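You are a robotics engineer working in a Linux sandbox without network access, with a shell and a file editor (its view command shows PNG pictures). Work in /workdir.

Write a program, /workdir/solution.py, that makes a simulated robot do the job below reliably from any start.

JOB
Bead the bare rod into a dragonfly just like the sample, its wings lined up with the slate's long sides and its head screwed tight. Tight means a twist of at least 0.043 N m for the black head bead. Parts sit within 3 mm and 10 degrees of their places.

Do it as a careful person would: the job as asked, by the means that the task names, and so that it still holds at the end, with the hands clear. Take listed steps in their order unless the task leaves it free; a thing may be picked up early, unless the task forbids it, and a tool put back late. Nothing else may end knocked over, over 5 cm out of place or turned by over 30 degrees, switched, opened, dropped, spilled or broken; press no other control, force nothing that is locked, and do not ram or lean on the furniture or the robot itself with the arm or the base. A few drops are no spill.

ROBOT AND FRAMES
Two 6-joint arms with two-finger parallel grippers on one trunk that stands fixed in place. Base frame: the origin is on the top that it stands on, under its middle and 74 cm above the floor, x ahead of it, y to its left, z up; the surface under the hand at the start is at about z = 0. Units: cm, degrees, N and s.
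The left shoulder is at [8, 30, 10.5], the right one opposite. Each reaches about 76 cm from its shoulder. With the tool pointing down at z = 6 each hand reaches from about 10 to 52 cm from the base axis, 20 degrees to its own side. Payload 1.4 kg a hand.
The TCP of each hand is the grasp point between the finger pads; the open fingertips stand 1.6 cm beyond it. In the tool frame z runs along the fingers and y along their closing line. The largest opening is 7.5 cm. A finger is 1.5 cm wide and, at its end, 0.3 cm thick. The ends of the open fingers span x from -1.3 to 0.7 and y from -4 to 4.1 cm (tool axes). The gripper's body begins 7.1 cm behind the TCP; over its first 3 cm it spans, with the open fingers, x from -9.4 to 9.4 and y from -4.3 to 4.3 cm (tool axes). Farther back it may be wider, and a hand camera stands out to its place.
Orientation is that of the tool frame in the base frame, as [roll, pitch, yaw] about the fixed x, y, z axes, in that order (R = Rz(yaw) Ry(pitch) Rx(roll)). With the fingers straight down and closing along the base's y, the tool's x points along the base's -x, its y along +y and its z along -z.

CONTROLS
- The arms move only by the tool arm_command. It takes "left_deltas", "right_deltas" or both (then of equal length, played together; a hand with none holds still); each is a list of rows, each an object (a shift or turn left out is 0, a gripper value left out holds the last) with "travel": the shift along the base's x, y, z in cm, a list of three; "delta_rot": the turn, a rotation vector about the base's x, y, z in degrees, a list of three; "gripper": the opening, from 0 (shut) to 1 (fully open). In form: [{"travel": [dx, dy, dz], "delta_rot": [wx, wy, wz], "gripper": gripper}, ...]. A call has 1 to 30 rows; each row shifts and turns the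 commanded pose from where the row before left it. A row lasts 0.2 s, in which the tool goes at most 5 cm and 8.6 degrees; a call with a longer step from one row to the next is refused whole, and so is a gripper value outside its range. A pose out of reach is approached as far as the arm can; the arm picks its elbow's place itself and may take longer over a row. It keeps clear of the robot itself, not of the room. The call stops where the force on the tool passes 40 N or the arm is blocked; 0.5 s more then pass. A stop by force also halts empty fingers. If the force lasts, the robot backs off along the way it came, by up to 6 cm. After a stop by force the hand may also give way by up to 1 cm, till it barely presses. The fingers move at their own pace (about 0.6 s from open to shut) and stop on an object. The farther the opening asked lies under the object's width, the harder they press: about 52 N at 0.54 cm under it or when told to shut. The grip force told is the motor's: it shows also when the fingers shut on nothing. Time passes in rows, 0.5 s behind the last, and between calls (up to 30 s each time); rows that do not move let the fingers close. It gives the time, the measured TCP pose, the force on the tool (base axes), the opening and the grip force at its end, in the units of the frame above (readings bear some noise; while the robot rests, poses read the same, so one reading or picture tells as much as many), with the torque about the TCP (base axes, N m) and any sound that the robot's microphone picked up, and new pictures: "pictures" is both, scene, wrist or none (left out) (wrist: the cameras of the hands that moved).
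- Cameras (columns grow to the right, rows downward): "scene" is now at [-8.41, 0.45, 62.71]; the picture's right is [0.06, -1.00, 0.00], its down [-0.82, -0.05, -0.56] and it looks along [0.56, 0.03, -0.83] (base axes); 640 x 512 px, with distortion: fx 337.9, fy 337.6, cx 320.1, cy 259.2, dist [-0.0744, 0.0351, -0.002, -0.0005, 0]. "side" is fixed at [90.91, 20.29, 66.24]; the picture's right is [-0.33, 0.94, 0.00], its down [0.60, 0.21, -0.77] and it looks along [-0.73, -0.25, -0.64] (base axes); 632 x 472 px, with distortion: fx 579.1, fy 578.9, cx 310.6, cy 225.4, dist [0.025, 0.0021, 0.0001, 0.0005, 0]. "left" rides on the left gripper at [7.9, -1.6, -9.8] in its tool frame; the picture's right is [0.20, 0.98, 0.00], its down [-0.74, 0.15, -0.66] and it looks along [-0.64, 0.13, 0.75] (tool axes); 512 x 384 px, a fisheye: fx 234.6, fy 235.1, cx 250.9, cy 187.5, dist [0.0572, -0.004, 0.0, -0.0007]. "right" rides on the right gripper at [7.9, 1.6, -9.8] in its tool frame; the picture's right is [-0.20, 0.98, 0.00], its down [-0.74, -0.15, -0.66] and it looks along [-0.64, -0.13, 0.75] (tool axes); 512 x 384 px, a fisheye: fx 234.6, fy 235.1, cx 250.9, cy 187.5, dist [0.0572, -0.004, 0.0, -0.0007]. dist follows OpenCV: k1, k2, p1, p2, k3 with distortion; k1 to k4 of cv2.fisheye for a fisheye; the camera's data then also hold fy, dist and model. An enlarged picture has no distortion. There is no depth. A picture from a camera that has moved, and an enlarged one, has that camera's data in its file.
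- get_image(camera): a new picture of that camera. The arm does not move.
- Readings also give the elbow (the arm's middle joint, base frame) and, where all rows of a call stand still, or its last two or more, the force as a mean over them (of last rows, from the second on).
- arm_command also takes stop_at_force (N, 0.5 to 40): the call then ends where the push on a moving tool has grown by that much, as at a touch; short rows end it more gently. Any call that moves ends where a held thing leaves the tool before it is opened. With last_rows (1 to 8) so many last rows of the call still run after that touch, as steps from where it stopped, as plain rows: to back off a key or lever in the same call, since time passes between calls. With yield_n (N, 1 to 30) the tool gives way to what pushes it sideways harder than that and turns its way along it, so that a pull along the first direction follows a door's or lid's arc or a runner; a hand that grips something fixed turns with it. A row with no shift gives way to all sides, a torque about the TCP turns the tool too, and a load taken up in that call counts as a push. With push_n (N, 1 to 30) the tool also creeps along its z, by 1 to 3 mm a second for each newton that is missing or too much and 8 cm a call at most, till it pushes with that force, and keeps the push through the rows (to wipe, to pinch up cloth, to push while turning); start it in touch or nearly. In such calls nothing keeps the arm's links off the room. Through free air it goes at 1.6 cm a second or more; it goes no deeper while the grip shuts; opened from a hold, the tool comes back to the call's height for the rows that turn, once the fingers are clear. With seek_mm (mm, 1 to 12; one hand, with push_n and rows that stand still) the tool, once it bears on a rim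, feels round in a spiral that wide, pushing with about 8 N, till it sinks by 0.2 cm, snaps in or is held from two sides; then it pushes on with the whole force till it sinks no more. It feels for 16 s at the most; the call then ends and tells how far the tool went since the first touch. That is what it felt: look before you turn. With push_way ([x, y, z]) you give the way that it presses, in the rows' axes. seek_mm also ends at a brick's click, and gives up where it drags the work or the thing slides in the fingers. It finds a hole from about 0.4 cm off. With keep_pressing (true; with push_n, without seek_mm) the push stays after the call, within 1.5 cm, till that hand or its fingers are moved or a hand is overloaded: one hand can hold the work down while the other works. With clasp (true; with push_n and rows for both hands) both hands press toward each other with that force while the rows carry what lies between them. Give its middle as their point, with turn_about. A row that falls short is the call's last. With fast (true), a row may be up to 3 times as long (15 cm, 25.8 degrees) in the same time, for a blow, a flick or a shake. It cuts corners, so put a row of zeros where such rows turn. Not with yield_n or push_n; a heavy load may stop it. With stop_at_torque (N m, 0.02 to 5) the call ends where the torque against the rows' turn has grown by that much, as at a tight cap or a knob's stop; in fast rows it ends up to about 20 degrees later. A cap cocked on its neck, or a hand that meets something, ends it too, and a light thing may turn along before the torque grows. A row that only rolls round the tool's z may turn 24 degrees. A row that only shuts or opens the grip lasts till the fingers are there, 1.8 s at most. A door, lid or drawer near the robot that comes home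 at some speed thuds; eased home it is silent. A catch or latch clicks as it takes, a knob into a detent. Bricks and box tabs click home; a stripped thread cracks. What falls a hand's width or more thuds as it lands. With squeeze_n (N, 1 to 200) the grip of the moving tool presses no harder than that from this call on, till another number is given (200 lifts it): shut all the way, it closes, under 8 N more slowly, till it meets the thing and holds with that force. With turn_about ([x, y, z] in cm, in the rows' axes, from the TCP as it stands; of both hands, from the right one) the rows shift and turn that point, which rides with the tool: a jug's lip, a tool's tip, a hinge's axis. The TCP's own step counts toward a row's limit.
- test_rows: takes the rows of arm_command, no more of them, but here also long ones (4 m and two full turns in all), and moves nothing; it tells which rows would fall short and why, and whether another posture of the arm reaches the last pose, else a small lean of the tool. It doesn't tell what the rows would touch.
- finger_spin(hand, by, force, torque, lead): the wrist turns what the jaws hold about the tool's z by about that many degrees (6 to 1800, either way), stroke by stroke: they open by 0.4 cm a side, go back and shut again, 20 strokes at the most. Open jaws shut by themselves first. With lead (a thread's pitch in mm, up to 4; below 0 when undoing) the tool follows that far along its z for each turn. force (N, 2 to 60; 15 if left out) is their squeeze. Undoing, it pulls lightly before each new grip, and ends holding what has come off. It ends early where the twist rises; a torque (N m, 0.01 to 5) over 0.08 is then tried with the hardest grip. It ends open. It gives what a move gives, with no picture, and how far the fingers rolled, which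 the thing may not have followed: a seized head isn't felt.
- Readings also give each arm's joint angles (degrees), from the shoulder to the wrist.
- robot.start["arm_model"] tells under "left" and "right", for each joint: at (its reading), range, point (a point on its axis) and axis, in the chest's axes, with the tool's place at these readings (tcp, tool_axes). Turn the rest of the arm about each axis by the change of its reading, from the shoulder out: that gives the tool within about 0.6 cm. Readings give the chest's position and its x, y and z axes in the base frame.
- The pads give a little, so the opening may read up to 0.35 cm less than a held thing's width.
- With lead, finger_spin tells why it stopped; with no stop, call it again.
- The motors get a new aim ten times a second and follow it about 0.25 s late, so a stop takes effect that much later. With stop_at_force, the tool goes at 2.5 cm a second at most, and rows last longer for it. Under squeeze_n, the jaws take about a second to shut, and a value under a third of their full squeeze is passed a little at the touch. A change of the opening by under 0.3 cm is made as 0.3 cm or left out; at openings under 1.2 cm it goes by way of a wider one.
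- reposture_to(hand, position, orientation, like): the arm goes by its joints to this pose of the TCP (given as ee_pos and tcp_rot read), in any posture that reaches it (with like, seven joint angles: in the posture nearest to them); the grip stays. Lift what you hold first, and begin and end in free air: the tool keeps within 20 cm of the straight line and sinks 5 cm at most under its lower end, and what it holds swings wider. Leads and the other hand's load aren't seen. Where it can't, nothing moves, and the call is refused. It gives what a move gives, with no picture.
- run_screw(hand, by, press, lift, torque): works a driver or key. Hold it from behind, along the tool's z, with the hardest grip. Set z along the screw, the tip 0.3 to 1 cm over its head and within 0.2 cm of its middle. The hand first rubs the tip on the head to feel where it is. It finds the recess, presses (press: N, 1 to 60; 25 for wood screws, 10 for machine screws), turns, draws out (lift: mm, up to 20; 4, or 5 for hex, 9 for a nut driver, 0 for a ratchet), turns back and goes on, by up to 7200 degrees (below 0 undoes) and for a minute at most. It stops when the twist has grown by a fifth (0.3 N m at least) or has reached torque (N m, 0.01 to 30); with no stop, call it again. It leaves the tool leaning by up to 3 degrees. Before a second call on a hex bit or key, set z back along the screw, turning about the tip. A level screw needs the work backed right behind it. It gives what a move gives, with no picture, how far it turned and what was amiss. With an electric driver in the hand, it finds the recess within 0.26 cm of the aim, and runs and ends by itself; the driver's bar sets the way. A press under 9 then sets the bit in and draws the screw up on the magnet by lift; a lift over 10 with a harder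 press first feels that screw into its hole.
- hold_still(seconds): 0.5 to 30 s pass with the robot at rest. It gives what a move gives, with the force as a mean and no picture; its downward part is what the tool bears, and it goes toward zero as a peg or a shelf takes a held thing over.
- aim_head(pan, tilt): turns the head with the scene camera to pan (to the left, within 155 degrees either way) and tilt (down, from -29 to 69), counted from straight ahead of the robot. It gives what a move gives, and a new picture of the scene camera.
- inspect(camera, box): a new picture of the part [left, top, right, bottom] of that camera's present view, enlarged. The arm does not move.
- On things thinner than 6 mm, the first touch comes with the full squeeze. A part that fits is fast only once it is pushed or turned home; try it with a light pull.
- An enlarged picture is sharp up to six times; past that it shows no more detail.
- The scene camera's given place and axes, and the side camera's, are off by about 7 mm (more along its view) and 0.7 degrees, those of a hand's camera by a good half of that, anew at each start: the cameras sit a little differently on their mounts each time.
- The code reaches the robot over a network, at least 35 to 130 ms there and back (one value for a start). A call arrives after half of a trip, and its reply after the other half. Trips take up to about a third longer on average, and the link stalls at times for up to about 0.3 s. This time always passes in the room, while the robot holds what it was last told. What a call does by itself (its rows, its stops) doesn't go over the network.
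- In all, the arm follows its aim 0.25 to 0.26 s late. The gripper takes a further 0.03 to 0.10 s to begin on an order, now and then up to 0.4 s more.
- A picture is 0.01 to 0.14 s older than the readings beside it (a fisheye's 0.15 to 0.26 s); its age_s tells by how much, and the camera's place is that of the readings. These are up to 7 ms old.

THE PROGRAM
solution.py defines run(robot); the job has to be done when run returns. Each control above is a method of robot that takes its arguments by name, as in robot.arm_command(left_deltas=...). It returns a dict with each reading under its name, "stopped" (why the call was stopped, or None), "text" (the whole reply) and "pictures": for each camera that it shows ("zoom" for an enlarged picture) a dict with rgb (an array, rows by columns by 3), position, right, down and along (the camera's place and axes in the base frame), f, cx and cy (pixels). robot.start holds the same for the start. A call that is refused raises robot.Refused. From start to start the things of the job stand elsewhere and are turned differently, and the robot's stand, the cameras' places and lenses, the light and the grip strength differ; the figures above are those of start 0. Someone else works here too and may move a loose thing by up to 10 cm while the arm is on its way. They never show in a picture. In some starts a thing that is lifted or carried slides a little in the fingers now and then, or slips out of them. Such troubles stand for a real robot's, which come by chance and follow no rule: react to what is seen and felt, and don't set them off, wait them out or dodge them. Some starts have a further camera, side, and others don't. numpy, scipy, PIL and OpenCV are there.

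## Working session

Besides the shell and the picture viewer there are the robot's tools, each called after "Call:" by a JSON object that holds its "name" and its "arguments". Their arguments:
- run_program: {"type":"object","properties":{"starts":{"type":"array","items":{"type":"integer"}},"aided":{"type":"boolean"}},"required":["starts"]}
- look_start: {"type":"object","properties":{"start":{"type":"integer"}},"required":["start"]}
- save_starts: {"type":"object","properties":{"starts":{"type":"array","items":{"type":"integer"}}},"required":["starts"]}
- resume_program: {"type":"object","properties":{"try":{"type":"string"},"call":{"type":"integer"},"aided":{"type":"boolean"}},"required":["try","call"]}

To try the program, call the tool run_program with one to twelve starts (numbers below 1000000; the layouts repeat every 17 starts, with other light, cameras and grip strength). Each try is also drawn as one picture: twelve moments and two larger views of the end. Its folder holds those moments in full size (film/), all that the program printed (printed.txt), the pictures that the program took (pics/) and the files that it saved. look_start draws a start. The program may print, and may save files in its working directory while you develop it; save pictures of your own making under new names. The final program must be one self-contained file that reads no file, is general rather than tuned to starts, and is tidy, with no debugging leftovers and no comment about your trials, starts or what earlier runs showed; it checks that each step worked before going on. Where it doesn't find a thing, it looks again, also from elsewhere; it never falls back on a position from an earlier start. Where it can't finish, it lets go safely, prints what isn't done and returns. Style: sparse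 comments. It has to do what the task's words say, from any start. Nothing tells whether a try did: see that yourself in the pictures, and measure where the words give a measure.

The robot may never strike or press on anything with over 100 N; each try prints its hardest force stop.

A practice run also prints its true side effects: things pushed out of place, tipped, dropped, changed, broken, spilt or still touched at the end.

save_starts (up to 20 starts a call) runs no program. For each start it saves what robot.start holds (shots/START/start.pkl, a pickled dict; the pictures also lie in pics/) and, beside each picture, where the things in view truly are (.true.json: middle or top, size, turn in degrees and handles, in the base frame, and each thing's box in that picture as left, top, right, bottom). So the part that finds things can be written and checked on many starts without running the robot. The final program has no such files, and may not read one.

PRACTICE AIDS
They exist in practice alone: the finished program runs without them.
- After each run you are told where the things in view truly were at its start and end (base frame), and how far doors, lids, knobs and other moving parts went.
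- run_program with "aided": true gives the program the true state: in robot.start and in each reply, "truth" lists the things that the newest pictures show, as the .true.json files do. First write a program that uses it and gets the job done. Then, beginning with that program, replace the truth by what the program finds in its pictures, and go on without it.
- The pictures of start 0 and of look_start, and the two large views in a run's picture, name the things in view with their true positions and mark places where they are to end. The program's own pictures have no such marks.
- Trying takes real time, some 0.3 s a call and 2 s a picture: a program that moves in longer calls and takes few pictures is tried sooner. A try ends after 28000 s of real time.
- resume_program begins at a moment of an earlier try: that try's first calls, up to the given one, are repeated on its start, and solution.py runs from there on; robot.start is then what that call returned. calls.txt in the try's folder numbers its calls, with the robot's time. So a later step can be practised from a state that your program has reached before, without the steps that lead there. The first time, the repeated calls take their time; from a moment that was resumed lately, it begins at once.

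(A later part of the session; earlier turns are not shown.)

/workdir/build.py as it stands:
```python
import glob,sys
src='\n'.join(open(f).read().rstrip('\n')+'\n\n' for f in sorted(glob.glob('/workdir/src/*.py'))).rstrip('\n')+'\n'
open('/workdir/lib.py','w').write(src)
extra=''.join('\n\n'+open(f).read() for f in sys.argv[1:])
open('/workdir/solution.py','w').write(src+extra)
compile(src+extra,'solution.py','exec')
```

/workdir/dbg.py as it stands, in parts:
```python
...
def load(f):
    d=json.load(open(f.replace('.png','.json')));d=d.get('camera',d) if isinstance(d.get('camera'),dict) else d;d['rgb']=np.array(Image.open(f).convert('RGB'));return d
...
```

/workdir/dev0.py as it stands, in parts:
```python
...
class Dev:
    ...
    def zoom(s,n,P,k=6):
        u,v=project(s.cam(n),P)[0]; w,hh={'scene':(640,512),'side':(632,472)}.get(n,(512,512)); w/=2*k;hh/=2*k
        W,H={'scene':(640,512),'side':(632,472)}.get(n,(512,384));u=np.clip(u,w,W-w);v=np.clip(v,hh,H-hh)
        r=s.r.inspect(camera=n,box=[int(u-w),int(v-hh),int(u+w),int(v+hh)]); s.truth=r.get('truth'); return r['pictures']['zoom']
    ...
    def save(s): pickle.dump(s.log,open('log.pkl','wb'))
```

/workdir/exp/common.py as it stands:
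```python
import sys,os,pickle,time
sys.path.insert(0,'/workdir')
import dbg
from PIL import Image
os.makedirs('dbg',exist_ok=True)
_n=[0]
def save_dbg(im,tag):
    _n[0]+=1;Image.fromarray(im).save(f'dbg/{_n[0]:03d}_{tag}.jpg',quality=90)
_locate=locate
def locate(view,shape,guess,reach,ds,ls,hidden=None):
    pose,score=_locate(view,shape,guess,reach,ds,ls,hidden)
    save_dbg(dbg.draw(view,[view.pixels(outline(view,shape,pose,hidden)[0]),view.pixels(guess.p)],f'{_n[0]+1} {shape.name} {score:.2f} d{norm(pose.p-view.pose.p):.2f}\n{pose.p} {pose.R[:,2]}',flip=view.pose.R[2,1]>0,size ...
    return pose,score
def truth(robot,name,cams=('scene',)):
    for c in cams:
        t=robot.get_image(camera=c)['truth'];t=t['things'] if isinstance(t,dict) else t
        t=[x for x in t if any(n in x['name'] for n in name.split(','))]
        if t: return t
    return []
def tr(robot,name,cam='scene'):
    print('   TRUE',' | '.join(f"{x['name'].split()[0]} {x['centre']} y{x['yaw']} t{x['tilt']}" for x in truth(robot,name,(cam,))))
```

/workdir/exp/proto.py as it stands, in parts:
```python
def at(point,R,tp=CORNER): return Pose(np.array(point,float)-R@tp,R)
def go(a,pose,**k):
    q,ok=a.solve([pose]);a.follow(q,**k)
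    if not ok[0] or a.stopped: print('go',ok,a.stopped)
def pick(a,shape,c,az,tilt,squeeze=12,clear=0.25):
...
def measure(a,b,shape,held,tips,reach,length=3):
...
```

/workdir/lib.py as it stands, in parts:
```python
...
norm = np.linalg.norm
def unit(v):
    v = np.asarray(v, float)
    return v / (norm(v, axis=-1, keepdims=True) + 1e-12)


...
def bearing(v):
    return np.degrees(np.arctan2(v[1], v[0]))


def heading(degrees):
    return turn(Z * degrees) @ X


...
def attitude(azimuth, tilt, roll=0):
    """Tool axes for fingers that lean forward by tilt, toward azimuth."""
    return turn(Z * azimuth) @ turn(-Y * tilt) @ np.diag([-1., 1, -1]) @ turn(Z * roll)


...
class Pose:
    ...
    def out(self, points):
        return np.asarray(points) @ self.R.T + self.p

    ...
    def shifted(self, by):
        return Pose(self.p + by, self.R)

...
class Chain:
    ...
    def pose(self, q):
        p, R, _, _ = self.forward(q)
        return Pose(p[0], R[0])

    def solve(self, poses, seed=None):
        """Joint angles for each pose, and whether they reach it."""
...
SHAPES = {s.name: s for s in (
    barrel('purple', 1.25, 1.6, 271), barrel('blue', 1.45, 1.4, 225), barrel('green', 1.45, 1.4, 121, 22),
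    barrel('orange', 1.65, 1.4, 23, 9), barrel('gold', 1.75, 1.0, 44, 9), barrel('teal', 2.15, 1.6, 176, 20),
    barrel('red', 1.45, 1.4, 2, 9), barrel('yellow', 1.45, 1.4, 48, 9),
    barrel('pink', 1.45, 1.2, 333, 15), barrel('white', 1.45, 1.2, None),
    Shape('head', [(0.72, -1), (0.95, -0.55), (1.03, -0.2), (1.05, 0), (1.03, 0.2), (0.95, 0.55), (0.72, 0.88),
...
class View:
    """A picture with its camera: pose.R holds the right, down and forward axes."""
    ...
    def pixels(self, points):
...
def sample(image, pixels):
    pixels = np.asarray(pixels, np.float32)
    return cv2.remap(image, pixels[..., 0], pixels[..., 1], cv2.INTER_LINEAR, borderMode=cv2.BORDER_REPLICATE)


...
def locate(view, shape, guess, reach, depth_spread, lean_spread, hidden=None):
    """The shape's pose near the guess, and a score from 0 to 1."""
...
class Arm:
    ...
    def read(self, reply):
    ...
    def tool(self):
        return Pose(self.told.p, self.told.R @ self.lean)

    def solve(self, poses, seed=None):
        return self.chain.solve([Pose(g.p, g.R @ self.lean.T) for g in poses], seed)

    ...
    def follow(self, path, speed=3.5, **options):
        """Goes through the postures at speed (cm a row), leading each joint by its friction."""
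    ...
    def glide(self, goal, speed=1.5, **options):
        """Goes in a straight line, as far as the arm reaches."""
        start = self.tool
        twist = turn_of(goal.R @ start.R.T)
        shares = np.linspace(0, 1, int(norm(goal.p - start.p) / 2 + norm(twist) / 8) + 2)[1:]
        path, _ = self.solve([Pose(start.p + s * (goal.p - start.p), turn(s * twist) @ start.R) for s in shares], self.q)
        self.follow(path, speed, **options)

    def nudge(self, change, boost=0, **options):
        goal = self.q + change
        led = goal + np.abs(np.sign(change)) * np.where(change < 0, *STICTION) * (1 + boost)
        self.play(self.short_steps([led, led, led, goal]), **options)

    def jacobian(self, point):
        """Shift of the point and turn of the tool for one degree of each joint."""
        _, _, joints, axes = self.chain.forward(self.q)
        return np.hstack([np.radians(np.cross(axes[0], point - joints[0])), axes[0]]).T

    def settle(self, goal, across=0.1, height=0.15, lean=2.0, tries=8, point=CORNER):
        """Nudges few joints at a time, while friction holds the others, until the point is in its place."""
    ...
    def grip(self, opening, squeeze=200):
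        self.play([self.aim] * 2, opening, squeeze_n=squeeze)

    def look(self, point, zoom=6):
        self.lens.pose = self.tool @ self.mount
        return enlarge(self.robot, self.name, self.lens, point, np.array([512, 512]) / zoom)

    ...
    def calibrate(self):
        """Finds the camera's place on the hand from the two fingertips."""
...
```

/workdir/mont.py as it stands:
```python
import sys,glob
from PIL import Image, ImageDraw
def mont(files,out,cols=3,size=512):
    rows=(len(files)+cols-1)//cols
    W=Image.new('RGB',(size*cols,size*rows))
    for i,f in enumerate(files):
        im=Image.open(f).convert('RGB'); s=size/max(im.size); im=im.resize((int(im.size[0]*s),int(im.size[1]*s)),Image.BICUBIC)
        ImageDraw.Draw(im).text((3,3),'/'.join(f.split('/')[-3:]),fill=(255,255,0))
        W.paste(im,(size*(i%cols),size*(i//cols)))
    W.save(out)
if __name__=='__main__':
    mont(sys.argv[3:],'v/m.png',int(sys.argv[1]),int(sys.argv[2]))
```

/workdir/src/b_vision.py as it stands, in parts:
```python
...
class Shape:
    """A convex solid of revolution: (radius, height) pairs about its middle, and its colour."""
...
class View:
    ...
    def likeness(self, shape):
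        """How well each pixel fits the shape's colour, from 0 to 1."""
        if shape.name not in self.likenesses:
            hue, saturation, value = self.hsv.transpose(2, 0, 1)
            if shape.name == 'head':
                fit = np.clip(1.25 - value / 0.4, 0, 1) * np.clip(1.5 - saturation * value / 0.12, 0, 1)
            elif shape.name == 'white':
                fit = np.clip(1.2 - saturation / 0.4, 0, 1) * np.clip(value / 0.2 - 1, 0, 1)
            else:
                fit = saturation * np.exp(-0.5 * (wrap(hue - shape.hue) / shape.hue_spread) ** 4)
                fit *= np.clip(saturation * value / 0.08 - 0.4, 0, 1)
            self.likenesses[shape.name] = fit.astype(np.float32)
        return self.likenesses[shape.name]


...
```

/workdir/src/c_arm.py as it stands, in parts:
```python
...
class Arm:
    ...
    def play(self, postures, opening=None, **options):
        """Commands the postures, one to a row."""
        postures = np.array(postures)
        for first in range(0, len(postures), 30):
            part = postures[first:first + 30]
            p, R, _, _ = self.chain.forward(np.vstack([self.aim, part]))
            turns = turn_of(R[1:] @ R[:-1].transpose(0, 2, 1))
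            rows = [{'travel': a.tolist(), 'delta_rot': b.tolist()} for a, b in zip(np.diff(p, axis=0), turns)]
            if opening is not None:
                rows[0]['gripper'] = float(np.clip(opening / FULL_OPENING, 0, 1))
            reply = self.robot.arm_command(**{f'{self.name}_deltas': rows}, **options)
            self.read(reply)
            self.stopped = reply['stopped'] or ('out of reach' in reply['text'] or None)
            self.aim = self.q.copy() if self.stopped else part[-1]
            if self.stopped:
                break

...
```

Call:
{"name": "run_program", "arguments": {"starts": [0], "aided": true}}

```text
start 0: the program ran to its end; ended at 64 s after 63 calls; force stops 0; side effects: none; picture: runs/010_start0/film.png
truly, at the start (base frame, cm): slate rod stand middle [37.5, 5.5, 9.5], turned 0.0 degrees; purple bead middle [34.8, 16.5, 1.8], turned -140.0 degrees; blue bead middle [30.2, 15.1, 1.7], turned 86.0 degrees; green bead middle [15.2, -8.9, 0.7], turned 28.0 degrees; blue bead middle [20.8, -9.1, 0.7], turned -78.0 degrees; green bead middle [30.1, -5.1, 1.7], turned 141.0 degrees; orange bead middle [28.3, 9.4, 1.7], turned -74.0 degrees; gold spacer bead middle [30.6, 23.4, 0.5], turned 61.0 degrees; pink wing pair middle [20.5, 10.5, 2.4], turned 0.0 degrees; large teal bead middle [11.3, 6.5, 1.8], turned 95.0 degrees; white wing pair middle [20.5, 16.0, 3.5], turned 0.0 degrees; gold spacer bead middle [57.0, -9.4, 0.5], turned -136.0 degrees; black head bead middle [49.8, -7.9, 2.0], turned 129.0 degrees; sample dragonfly middle [54.0, 15.5, 10.2], turned 0.0 degrees; cream bead board middle [37.5, 6.5, 1.5], turned 0.0 degrees; yellow bead middle [54.0, 4.0, 1.7], turned 0.0 degrees
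truly, at the end (base frame, cm): slate rod stand middle [37.5, 5.5, 9.5], turned 0.0 degrees; purple bead middle [37.5, 5.5, 3.6], turned 169.0 degrees; blue bead middle [30.2, 15.1, 1.7], turned 86.0 degrees; green bead middle [15.2, -8.9, 0.7], turned 28.0 degrees; blue bead middle [20.8, -9.1, 0.7], turned -78.0 degrees; green bead middle [30.1, -5.1, 1.7], turned 141.0 degrees; orange bead middle [28.3, 9.4, 1.7], turned -74.0 degrees; gold spacer bead middle [30.6, 23.4, 0.5], turned 61.0 degrees; pink wing pair middle [20.5, 10.5, 2.4], turned 0.0 degrees; large teal bead middle [11.3, 6.5, 1.8], turned 95.0 degrees; white wing pair middle [20.5, 16.0, 3.5], turned 0.0 degrees; gold spacer bead middle [57.0, -9.4, 0.5], turned -136.0 degrees; black head bead middle [49.8, -7.9, 2.0], turned 129.0 degrees; red bead middle [22.0, -1.5, 1.7], turned 0.0 degrees; cream bead board middle [37.5, 6.5, 1.5], turned 0.0 degrees; sample dragonfly middle [54.0, 15.5, 10.2], turned 0.0 degrees
6  0.04 -0.83] [-0.1   0.07  1.55] [-0.57  0.02 -0.82] 0.10607617259608443
   TRUE purple [34.6, 16.5, 7.0] y-139.0 t1
  left rod 0.73 15.72 [0.02 0.03 1.  ] bead 0.17 14.75 [0.03 0.04 1.  ] off [ 0.8  -0.05  1.51]
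  right rod 0.84 29.78 [-0.01  0.    1.  ] bead 0.49 29.51 [0.01 0.04 1.  ] off [0.15 0.21 1.98]
 offset [0.23 0.36 1.92]
   TRUE slate [37.5, 5.5, 9.5] y0.0 t0 | purple [37.7, 5.8, 20.8] y-152.0 t2
settle True [-0.04  0.05 -0.09]
  left rod 0.79 14.94 [0.02 0.03 1.  ] bead 0.14 14.73 [0.06 0.05 1.  ] off [ 0.01 -0.18  0.25]
  right rod 0.86 30.04 [-0.  0.  1.] bead 0.51 29.74 [0.03 0.05 1.  ] off [0.03 0.05 0.33]
 offset [-0.09 -0.1   0.34]
   TRUE slate [37.5, 5.5, 9.5] y0.0 t0 | purple [37.4, 5.4, 19.2] y-152.0 t1
settle True [-0.01 -0.03 -0.12]
  left rod 0.79 14.95 [0.01 0.03 1.  ] bead 0.15 14.77 [0.05 0.04 1.  ] off [ 0.08 -0.07  0.25]
  right rod 0.85 30.27 [-0.    0.01  1.  ] bead 0.50 29.96 [0.03 0.05 1.  ] off [0.04 0.04 0.35]
 offset [-0.01 -0.01  0.33]
   TRUE slate [37.5, 5.5, 9.5] y0.0 t0 | purple [37.5, 5.5, 19.2] y-152.0 t1
[[-0.43  0.11 -0.26 -0.35  0.2  -0.05]
 [-0.55 -0.08  0.19  0.25  0.26 -0.06]
 [-0.   -0.66 -0.6  -0.17 -0.02  0.01]]
down [ 0.02 -0.05 -0.91] [-0.3  0.3  0. ]
  left rod 0.66 14.71 [0.01 0.03 1.  ] bead 0.16 14.69 [0.08 0.02 1.  ] off [ 0.03 -0.05  0.11]
  right rod 0.83 30.27 [-0.  0.  1.] bead 0.46 30.39 [0.06 0.02 1.  ] off [ 0.07 -0.04  0.05]
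 offset [ 0.06 -0.07  0.08]
   TRUE slate [37.5, 5.5, 9.5] y0.0 t0 | purple [37.5, 5.4, 17.9] y-152.0 t3
side [36.1  9.9 81.  59.4 85.3  0.6] [-0.4  2.   0.3]
   TRUE slate [37.5, 5.5, 9.5] y0.0 t0 | purple [37.5, 5.4, 17.9] y-152.0 t3
side [36.3  9.9 81.  59.4 85.7  0.6] [-0.6  0.8 -0.5]
   TRUE slate [37.5, 5.5, 9.5] y0.0 t0 | purple [37.5, 5.4, 17.9] y-152.0 t3
side [36.3  9.9 81.  59.5 85.8  0.6] [-0.4  0.8 -1. ]
   TRUE slate [37.5, 5.5, 9.5] y0.0 t0 | purple [37.5, 5.4, 17.9] y-152.0 t3
side [36.3  9.9 81.  59.5 85.8  0.6] [-0.8  0.8 -0.3]
   TRUE slate [37.5, 5.5, 9.5] y0.0 t0 | purple [37.5, 5.4, 17.9] y-152.0 t3
   TRUE slate [37.6, 5.6, 9.6] y0.0 t1 | purple [37.7, 5.6, 17.9] y-151.0 t3
ight_joint angles: [36.9, -16.4, 0.0, 106.1, 47.5, 74.1, -16.7]
right_elbow: [1.59, -33.3, 35.81]
left joints allow a turn about the tool's z of: [120.0, -120.0]
chest position: [-0.01, 0.0, 10.5]
chest axes: [[1.0, 0.0, 0.0], [0.0, 1.0, 0.0], [0.0, 0.0, 1.0]]
head pan, tilt: [3.4, 55.7]
heard: thud
   TRUE slate [37.5, 5.5, 9.5] y0.0 t0 | purple [37.5, 5.5, 3.6] y169.0 t0
```

```bash
cd /workdir && head -14 runs/010_start0/printed.txt; ls runs/010_start0/dbg | tr '\n' ' '; python mont.py 4 380 runs/010_start0/dbg/0{01,02,04,05,06,08,09,11,17,19,21,23}*.jpg
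```

```text
True [ 0.69  0.52 -0.09] [ 0.13  0.13 -0.46]
True [0.71 0.19 0.23] [ 0.22  0.17 -0.37]
seen [34.09 16.16  1.89] [0.06 0.04 1.  ] 0.22428890985549677
corrected [34.32 16.33  1.92] [-2.66 -1.74  1.85]
glide err [-0.06 -0.07 -0.07]
settle True [-0.06 -0.07 -0.07] [-0.6 -0.4 -1.4]
seen [34.45 16.39  1.82] [0.02 0.   1.  ] 0.07150162866295631
settle True [-0.09 -0.02 -0.06] [-1.3 -0.7 -0.2]
seen [34.75 16.33  1.69] [0.02 0.04 1.  ] 0.06559720782567079
width 1.16
width 1.16
held [-0.04  0.    1.52] [-0.56  0.04 -0.83] [-0.1   0.07  1.55] [-0.57  0.02 -0.82] 0.10607617259608443
   TRUE purple [34.6, 16.5, 7.0] y-139.0 t1
  left rod 0.73 15.72 [0.02 0.03 1.  ] bead 0.17 14.75 [0.03 0.04 1.  ] off [ 0.8  -0.05  1.51]
001_purple.jpg 002_purple.jpg 003_purple.jpg 004_purple.jpg 005_purple.jpg 006_rod.jpg 007_rod.jpg 008_purple.jpg 009_rod.jpg 010_rod.jpg 011_purple.jpg 012_rod.jpg 013_purple.jpg 014_rod.jpg 015_purple.jpg 016_rod.jpg 017_purple.jpg 018_rod.jpg 019_purple.jpg 020_rod.jpg 021_purple.jpg 022_rod.jpg 023_purple.jpg 
```

View /workdir/v/m.png

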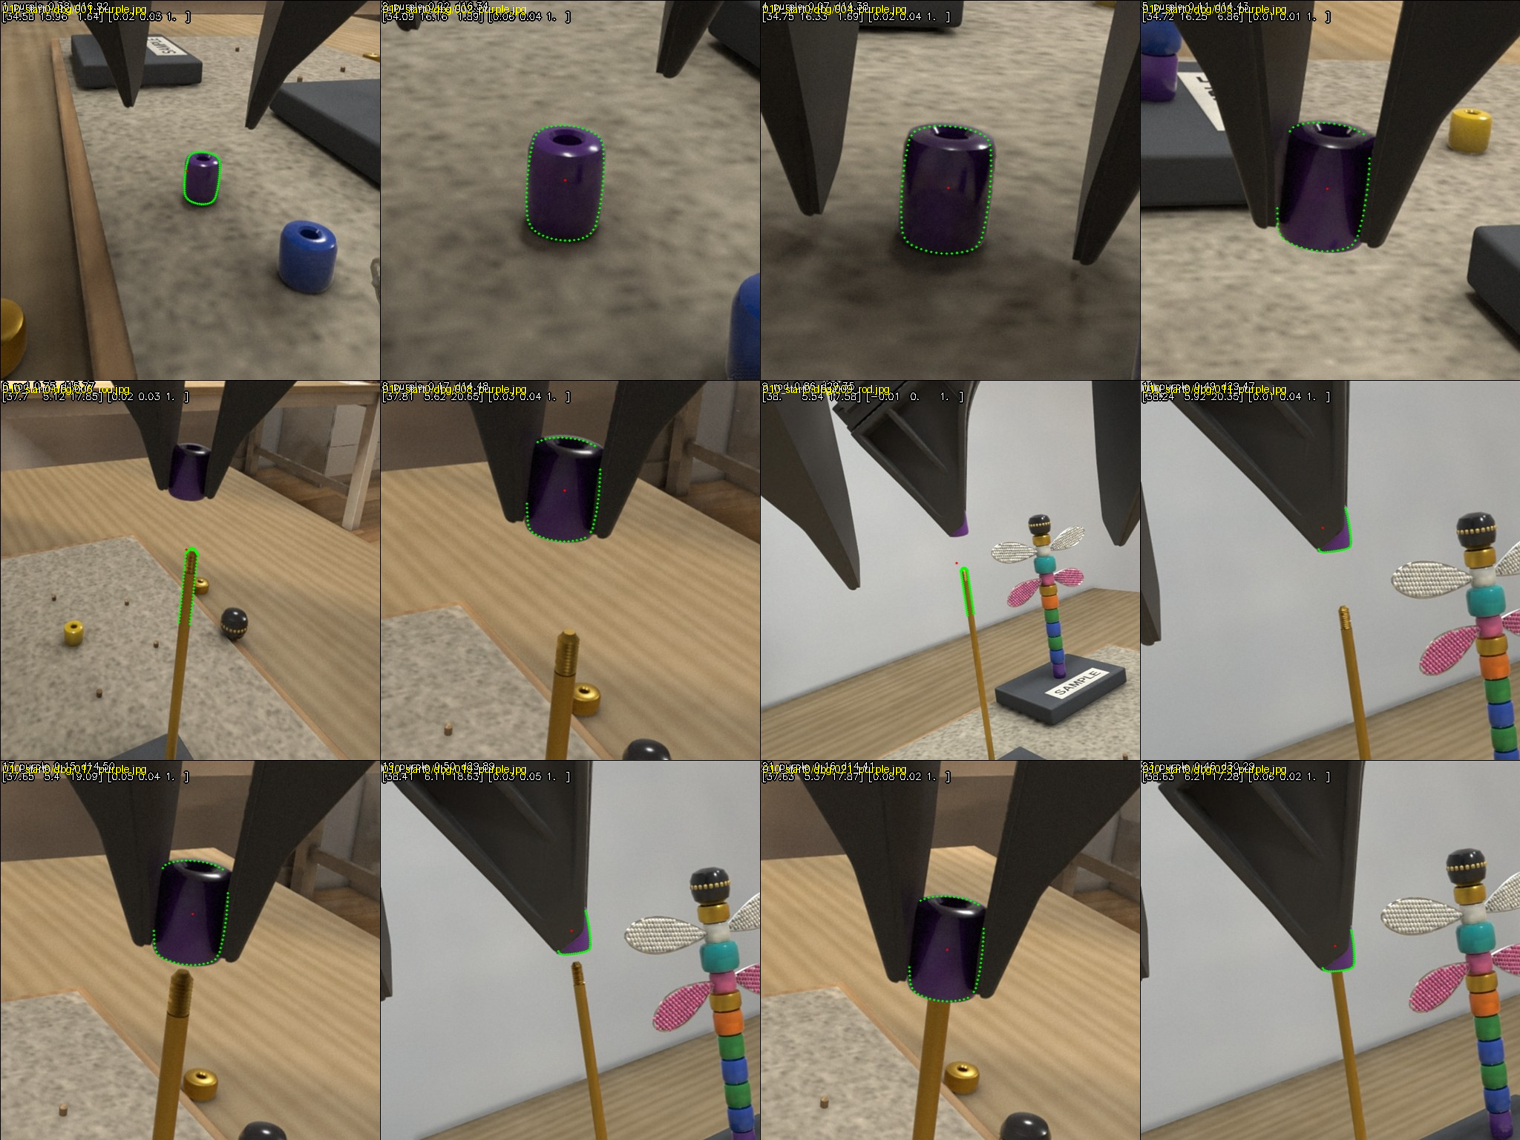

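```bash
cd /workdir && cat > t3.py <<'EOF'
from lib import *
import dbg,glob
fs=sorted(glob.glob('runs/010_start0/pics/*zoom.png'))[4:10];print(fs)
ims=[]
for f,n,z in((0,'gold',16.9),(1,'teal',14.4),(2,'gold',11.9),(3,'green',9.3),(5,'blue',5.1)):
    v=View(dbg.load(fs[f]));p,sc=locate(v,SHAPES[n],Pose(np.array([54,15.5,z]),np.eye(3)),1.5,1.5,5);print(n,p.p,sc,p.p-v.pose.p)
    a=p.R[:,2];side=unit(np.cross(p.p-v.pose.p,a))
    gx,gz=np.meshgrid(np.arange(-1.3,1.3,.008),np.arange(3,-2.6,-.008))
    im=(sample(v.rgb,v.pixels(p.p+gx[...,None]*side+gz[...,None]*a))*255).astype(np.uint8)
    for k in np.arange(-2.5,3,.5):
        y=int((3-k)/.008);cv2.line(im,(0,y),(8,y),(255,0,0));cv2.putText(im,f'{z+k:.1f}',(0,y),0,.3,(0,0,0))
    ims.append(im)
dbg.Image.fromarray(np.hstack(ims)).save('v/m.png')
EOF
python t3.py
```

```text
['runs/010_start0/pics/009_zoom.png', 'runs/010_start0/pics/010_zoom.png', 'runs/010_start0/pics/012_zoom.png', 'runs/010_start0/pics/013_zoom.png', 'runs/010_start0/pics/016_zoom.png', 'runs/010_start0/pics/017_zoom.png']
gold [53.69 15.1  18.3 ] 0.5386877766524307 [ 11.29 -17.26  -2.09]
teal [54.18 14.01 15.6 ] 0.3987137657640943 [ 11.78 -18.35  -4.79]
gold [55.29 15.29 11.16] 0.09318174972201085 [ 12.97 -17.    -3.04]
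green [53.98 14.33 10.59] 0.35643979199290093 [ 11.66 -17.96  -3.61]
blue [53.83 14.66  6.43] 0.4215827119391639 [ 11.43 -17.64  -2.47]
```

View /workdir/v/m.png

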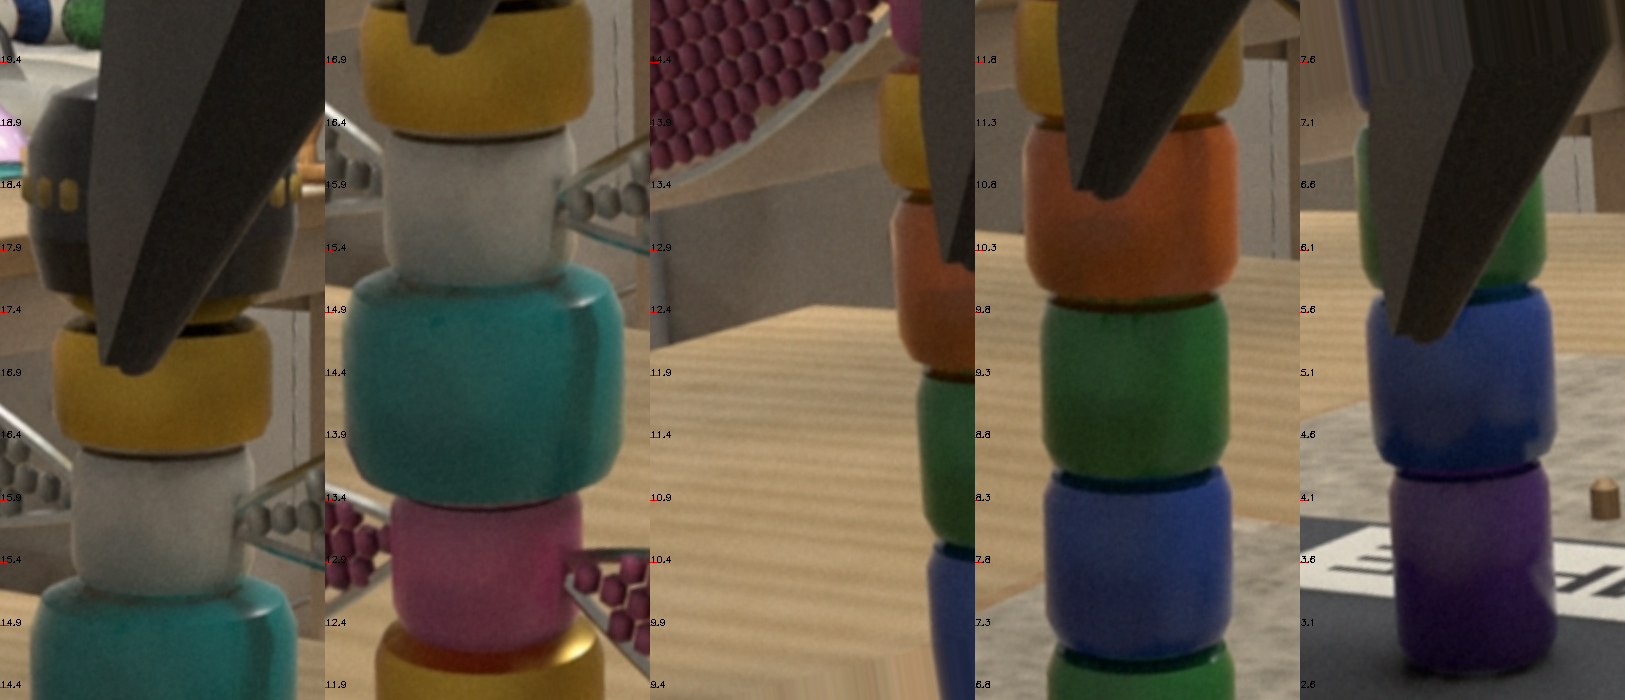

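```bash
cd /workdir && python - <<'EOF'
import re
s=open('src/b_vision.py').read()
s=re.sub(r"Shape\('head', .*?\)\]\)\)\}","Shape('head', [(0.55, -1), (0.84, -0.8), (1, -0.42), (1.05, 0), (1, 0.42), (0.84, 0.8), (0.5, 0.95), (0.1, 1)]))}",s,flags=re.S)
s=s.replace("np.clip(saturation * value / 0.08 - 0.4, 0, 1)","np.clip(saturation * value / 0.03 - 0.4, 0, 1)")
open('src/b_vision.py','w').write(s)
EOF
cat > exp/e3.py <<'EOF'
def run(robot):
    L,R=Arm(robot,'left'),Arm(robot,'right')
    for a in(L,R): a.calibrate()
    tip=np.array([37.5,5.5,18])
    L.glide(L.tool.shifted([-12,0,8]))
    go(L,at(tip-12*heading(-50)+Z*3,attitude(-50,70)),opening=7.5)
    sh=SHAPES['head'];held=pick(R,sh,[49.8,-7.9,2],27,35,8,.4);tr(robot,'black','right')
    A=attitude(75,35);mouth=held.out([0,0,-sh.height/2])
    R.glide(R.tool.shifted(Z*16),3);go(R,at(tip+Z*2,A,mouth))
    tips={'left':tip.copy(),'right':tip.copy()}
    measure(R,L,sh,held,tips,3);tr(robot,'black,stand','left')
    for k in range(3):
        g=at(tips['right']+Z*.35,A,mouth);print('settle',R.settle(g,.06,.15,point=mouth),R.tool.out(mouth)-g.out(mouth))
        off=measure(R,L,sh,held,tips,1);tr(robot,'black,stand','left')
        if norm(off[:2])<.1:break
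    def show(tag):
        print(tag,R.tool.out(mouth)-tips['right'],f'az {bearing(R.tool.R[:,2]):.1f}',R.force,R.torque,R.width,R.stopped or '',end='');tr(robot,'black,stand','left')
    J=R.jacobian(R.tool.out(mouth))
    d=np.zeros(6);d[1]=-(off[2]+.3)/J[2,1];R.nudge(d);show('down');L.look(tips['left'])
    R.nudge(np.eye(6)[1]*.3);show('down');L.look(tips['left'])
    def arc(a0,a1,c,dz=0):
        n=int(abs(a1-a0)/5)+1
        q,ok=R.solve([at(c+Z*dz*s,attitude(a0+(a1-a0)*s,35),mouth) for s in np.linspace(0,1,n+1)[1:]],R.q);R.follow(q)
    for k in range(14):
        c=np.r_[tips['right'][:2],R.tool.out(mouth)[2]]
        arc(75,10,c,-.03);show(f'{k} cw')
        c[2]=R.tool.out(mouth)[2]
        R.grip(3.6,8);arc(10,75,c);R.settle(at(c,A,mouth),.1,.15,point=mouth);show('back')
        if k%3==0:L.look(tips['left'])
        R.grip(0,8)
        if R.width<1:break
    R.grip(4)
    R.glide(R.tool.shifted(Z*4))
EOF
python build.py exp/common.py exp/proto.py exp/e3.py
```

```text
(no output)
```

Call:
{"name": "run_program", "arguments": {"starts": [0], "aided": true}}

```text
start 0: the program ran to its end; ended at 162 s after 108 calls; force stops 0; side effects: dfly head is still touched; picture: runs/011_start0/film.png
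truly, at the start (base frame, cm): slate rod stand middle [37.5, 5.5, 9.5], turned 0.0 degrees; purple bead middle [34.8, 16.5, 1.8], turned -140.0 degrees; blue bead middle [30.2, 15.1, 1.7], turned 86.0 degrees; green bead middle [15.2, -8.9, 0.7], turned 28.0 degrees; blue bead middle [20.8, -9.1, 0.7], turned -78.0 degrees; green bead middle [30.1, -5.1, 1.7], turned 141.0 degrees; orange bead middle [28.3, 9.4, 1.7], turned -74.0 degrees; gold spacer bead middle [30.6, 23.4, 0.5], turned 61.0 degrees; pink wing pair middle [20.5, 10.5, 2.4], turned 0.0 degrees; large teal bead middle [11.3, 6.5, 1.8], turned 95.0 degrees; white wing pair middle [20.5, 16.0, 3.5], turned 0.0 degrees; gold spacer bead middle [57.0, -9.4, 0.5], turned -136.0 degrees; black head bead middle [49.8, -7.9, 2.0], turned 129.0 degrees; sample dragonfly middle [54.0, 15.5, 10.2], turned 0.0 degrees; cream bead board middle [37.5, 6.5, 1.5], turned 0.0 degrees; yellow bead middle [54.0, 4.0, 1.7], turned 0.0 degrees
truly, at the end (base frame, cm): slate rod stand middle [37.5, 5.5, 9.5], turned 0.0 degrees; purple bead middle [34.8, 16.5, 1.8], turned -141.0 degrees; blue bead middle [30.2, 15.1, 1.7], turned 86.0 degrees; green bead middle [15.2, -8.9, 0.7], turned 28.0 degrees; blue bead middle [20.8, -9.1, 0.7], turned -78.0 degrees; green bead middle [30.1, -5.1, 1.7], turned 141.0 degrees; orange bead middle [28.3, 9.4, 1.7], turned -74.0 degrees; gold spacer bead middle [30.6, 23.4, 0.5], turned 61.0 degrees; pink wing pair middle [20.5, 10.5, 2.4], turned 0.0 degrees; large teal bead middle [11.3, 6.5, 1.8], turned 95.0 degrees; white wing pair middle [20.5, 16.0, 3.5], turned 0.0 degrees; gold spacer bead middle [57.0, -9.4, 0.5], turned -136.0 degrees; black head bead middle [37.5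, 5.5, 18.8], turned 93.0 degrees; cream bead board middle [37.5, 6.5, 1.5], turned 0.0 degrees; sample dragonfly middle [54.0, 15.5, 10.2], turned 0.0 degrees; yellow bead middle [54.0, 4.0, 1.7], turned 0.0 degrees
, 5.5, 18.9] y179.0 t0
0 cw [ 0.14 -0.08 -0.09] az 10.0 [-1.3 -3.1 -2.5] [-0.05 -0.07  0.05] 2.06    TRUE slate [37.5, 5.5, 9.5] y0.0 t0 | black [37.5, 5.5, 18.8] y117.0 t0
back [-0.06  0.01 -0.07] az 74.9 [0.7 0.8 1.8] [-0.03  0.01  0.03] 3.56    TRUE slate [37.5, 5.5, 9.5] y0.0 t0 | black [37.5, 5.5, 18.8] y117.0 t0
1 cw [ 0.05 -0.11  0.02] az 9.8 [2.7 5.  6.7] [-0.1   0.11  0.03] 2.09    TRUE slate [37.5, 5.5, 9.5] y0.0 t0 | black [37.5, 5.5, 18.8] y51.0 t0
back [-0.06  0.06  0.05] az 74.6 [-0.9 -0.2 -1.2] [-0.01 -0.06 -0.01] 3.59    TRUE slate [37.5, 5.5, 9.5] y0.0 t0 | black [37.5, 5.5, 18.8] y51.0 t0
2 cw [ 0.03 -0.09  0.17] az 9.8 [-0.5 -1.2  0.4] [-0.07  0.    0.03] 2.1    TRUE slate [37.5, 5.5, 9.5] y0.0 t0 | black [37.5, 5.5, 18.8] y-13.0 t0
back [-0.05  0.01  0.26] az 74.6 [-2.4 -2.1 -1.1] [ 0.02 -0.01 -0.04] 3.6    TRUE slate [37.5, 5.5, 9.5] y0.0 t0 | black [37.5, 5.5, 18.8] y-13.0 t0
3 cw [ 0.01 -0.07  0.38] az 10.0 [ 0.7 -0.2  2. ] [-0.06  0.04  0.06] 2.11    TRUE slate [37.5, 5.5, 9.5] y0.0 t0 | black [37.5, 5.5, 18.8] y-77.0 t0
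back [-0.05 -0.03  0.37] az 74.7 [-0.9  0.2 -0.2] [ 0.    0.03 -0.03] 3.61    TRUE slate [37.5, 5.5, 9.5] y0.0 t0 | black [37.5, 5.5, 18.8] y-77.0 t0
4 cw [-0.05 -0.08  0.49] az 10.4 [0.4 0.4 2.5] [0.01 0.02 0.01] 2.04    TRUE slate [37.5, 5.5, 9.5] y0.0 t0 | black [37.5, 5.5, 18.8] y-139.0 t0
back [0.07 0.04 0.49] az 74.6 [ 0.4  0.7 -0.2] [-0.04  0.    0.05] 3.64    TRUE slate [37.5, 5.5, 9.5] y0.0 t0 | black [37.5, 5.5, 18.8] y-139.0 t0
5 cw [ 0.09 -0.09  0.6 ] az 9.9 [-1.5 -1.2 -0.6] [-0.09  0.03  0.05] 2.02    TRUE slate [37.5, 5.5, 9.5] y0.0 t0 | black [37.5, 5.5, 18.8] y157.0 t0
back [ 0.03 -0.04  0.49] az 74.8 [-4.5 -4.8 -5.5] [ 0.02 -0.09 -0.05] 3.62    TRUE slate [37.5, 5.5, 9.5] y0.0 t0 | black [37.5, 5.5, 18.8] y157.0 t0
6 cw [ 0.03 -0.1   0.69] az 10.6 [-3.4 -5.2  1.1] [ 0.05 -0.02  0.09] 2.02    TRUE slate [37.5, 5.5, 9.5] y0.0 t0 | black [37.5, 5.5, 18.8] y92.0 t0
back [ 0.02 -0.03  0.61] az 74.7 [-4.1 -2.8 -3.2] [-0.02 -0.02  0.  ] 3.62    TRUE slate [37.5, 5.5, 9.5] y0.0 t0 | black [37.5, 5.5, 18.8] y92.0 t0
7 cw [-0.33 -0.27  1.25] az 60.9 [ 0.1 -0.9 -0.3] [ 0.02  0.02 -0.07] 0.0 stopped in row 5 (right hand): the held thing left the tool; the commanded pose is now the measured one   TRUE slate [37.5, 5.5, 9.5] y0.0 t0 | black [37.5, 5.5, 18.8] y86.0 t0
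back [-0.   -0.05  1.22] az 75.2 [-1.9 -2.1 -1.6] [ 0.    0.01 -0.01] 3.6    TRUE slate [37.5, 5.5, 9.5] y0.0 t0 | black [37.5, 5.5, 18.8] y86.0 t0
```

```bash
cd /workdir && head -30 runs/011_start0/printed.txt; ls runs/011_start0/dbg | tr '\n' ' '; python mont.py 4 380 runs/011_start0/dbg/0{02,04,05,08,11,13,15}*.jpg $(ls runs/011_start0/pics/*zoom.png | tail -5)
```

```text
seen [49.51 -8.16  2.03] [ 0.03 -0.    1.  ] 0.3284895298792389
corrected [49.64 -8.16  2.07] [ 0.64 -1.35 -0.45]
glide err [ 0.04 -0.02  0.11]
settle True [ 0.04 -0.02  0.11] [-0.8  0.2  0.7]
seen [49.84 -7.93  1.9 ] [0.04 0.03 1.  ] 0.33166861493934124
settle True [ 0.09 -0.   -0.11] [-0.5 -0.2 -0.6]
seen [50.31 -7.85  1.74] [ 0.07 -0.05  1.  ] 0.34784969373033114
width 2.08
width 2.08
held [-0.09  0.    1.48] [-0.6  -0.06 -0.79] [-0.02  0.06  1.38] [-0.66 -0.02 -0.75] 0.34965467588330096
   TRUE black [49.6, -7.9, 6.7] y130.0 t2
  right rod 0.76 15.86 [-0.01  0.    1.  ] bead 0.36 14.46 [0.09 0.04 1.  ] off [0.09 0.65 1.41]
  left rod 0.81 26.07 [0.05 0.05 1.  ] bead 0.46 25.68 [0.04 0.06 1.  ] off [-0.24 -0.02  1.91]
 offset [-0.23 -0.07  1.87]
   TRUE slate [37.5, 5.5, 9.5] y0.0 t0 | black [37.2, 5.4, 20.9] y177.0 t1
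settle False [-0.08 -0.1   0.38]
  right rod 0.78 15.14 [-0.01  0.01  1.  ] bead 0.35 14.46 [0.08 0.07 0.99] off [0.16 0.17 0.53]
  left rod 0.82 26.22 [0.05 0.05 1.  ] bead 0.50 25.99 [0.05 0.06 1.  ] off [-0.15 -0.07  0.78]
 offset [-0.01 -0.25  0.77]
   TRUE slate [37.5, 5.5, 9.5] y0.0 t0 | black [37.4, 5.3, 19.8] y177.0 t1
settle True [-0.01  0.04  0.15]
  right rod 0.77 14.86 [-0.01  0.01  1.  ] bead 0.37 14.21 [0.04 0.1  0.99] off [-0.1   0.21  0.39]
  left rod 0.82 26.30 [0.05 0.05 1.  ] bead 0.49 26.22 [0.06 0.04 1.  ] off [0.02 0.05 0.54]
 offset [-0.11  0.16  0.48]
   TRUE slate [37.5, 5.5, 9.5] y0.0 t0 | black [37.4, 5.5, 19.5] y178.0 t1
settle True [0.   0.   0.11]
  right rod 0.76 14.88 [-0.01  0.01  1.  ] bead 0.36 14.18 [0.04 0.11 0.99] off [0.01 0.15 0.33]
  left rod 0.81 26.38 [0.05 0.05 1.  ] bead 0.50 26.17 [0.05 0.05 1.  ] off [-0.    0.03  0.49]
 offset [-0.03  0.03  0.44]
   TRUE slate [37.5, 5.5, 9.5] y0.0 t0 | black [37.5, 5.4, 19.5] y177.0 t1
001_head.jpg 002_head.jpg 003_head.jpg 004_head.jpg 005_head.jpg 006_rod.jpg 007_rod.jpg 008_head.jpg 009_rod.jpg 010_rod.jpg 011_head.jpg 012_rod.jpg 013_head.jpg 014_rod.jpg 015_head.jpg 016_rod.jpg 017_head.jpg 018_rod.jpg 019_head.jpg 020_rod.jpg 021_head.jpg 022_rod.jpg 023_head.jpg 
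```

View /workdir/v/m.png

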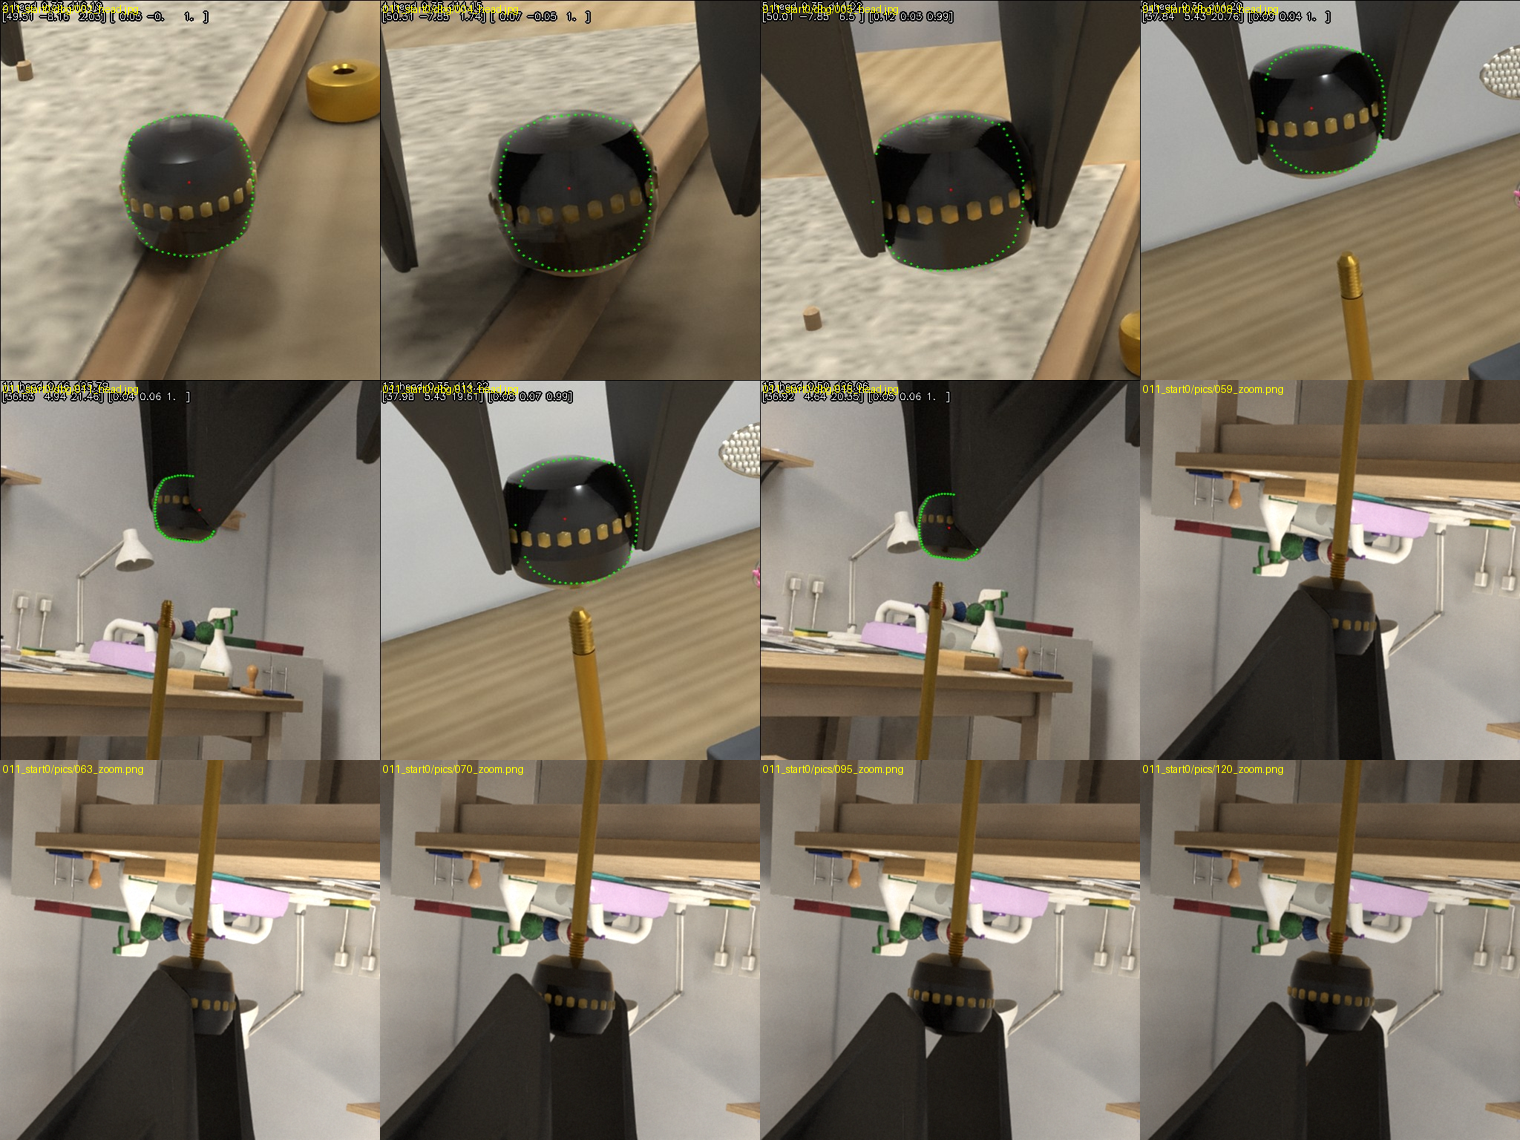

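```bash
cd /workdir && python - <<'EOF'
s=open('exp/e3.py').read()
i=s.index("    for k in range(14):")
s=s[:i].replace("def arc(a0,a1,c,dz=0):","def arc(a0,a1,c,dz=0,**kw):").replace("R.follow(q)","R.follow(q,**kw)")+'''    c=np.r_[tips['right'][:2],R.tool.out(mouth)[2]-.1];lim=[.05,.05,.05,.08,.08,.12,.12,.2,.2,.3,1,1];sq=8
    old=robot.arm_command
    for k in range(60):
        arc(75,10,c,-.05,stop_at_torque=lim[0]);st=R.stopped;show(f'{k} cw {lim[0]} {sq} {R.heard}')
        if st or len(lim)<12 or k>40:lim.pop(0)
        if len(lim)<5:sq=25
        c[2]=max(c[2]-.015,tips['right'][2]-.65)
        R.grip(3.6,8)
        if not lim:break
        arc(bearing(R.tool.R[:,2]),75,c);R.settle(at(c,A,mouth),.15,.2,point=mouth)
        if k%6==0 or st:L.look(tips['left']);R.look(tips['right'])
        R.grip(0,sq)
        if R.width<1:break
    R.grip(4)
    R.glide(R.tool.shifted(Z*4))
'''
s=s.replace("R.stopped or ''","str(R.stopped or '')[:100]").replace("R.force,R.torque,R.width","R.torque[2],R.width")
open('exp/e4.py','w').write(s)
s=open('src/c_arm.py').read()
s=s.replace("            self.stopped = reply","            self.heard = reply['text'].partition('heard:')[2].partition('\\n')[0]\n            self.stopped = reply")
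open('src/c_arm.py','w').write(s)
EOF
python build.py exp/common.py exp/proto.py exp/e4.py
```

```text
(no output)
```

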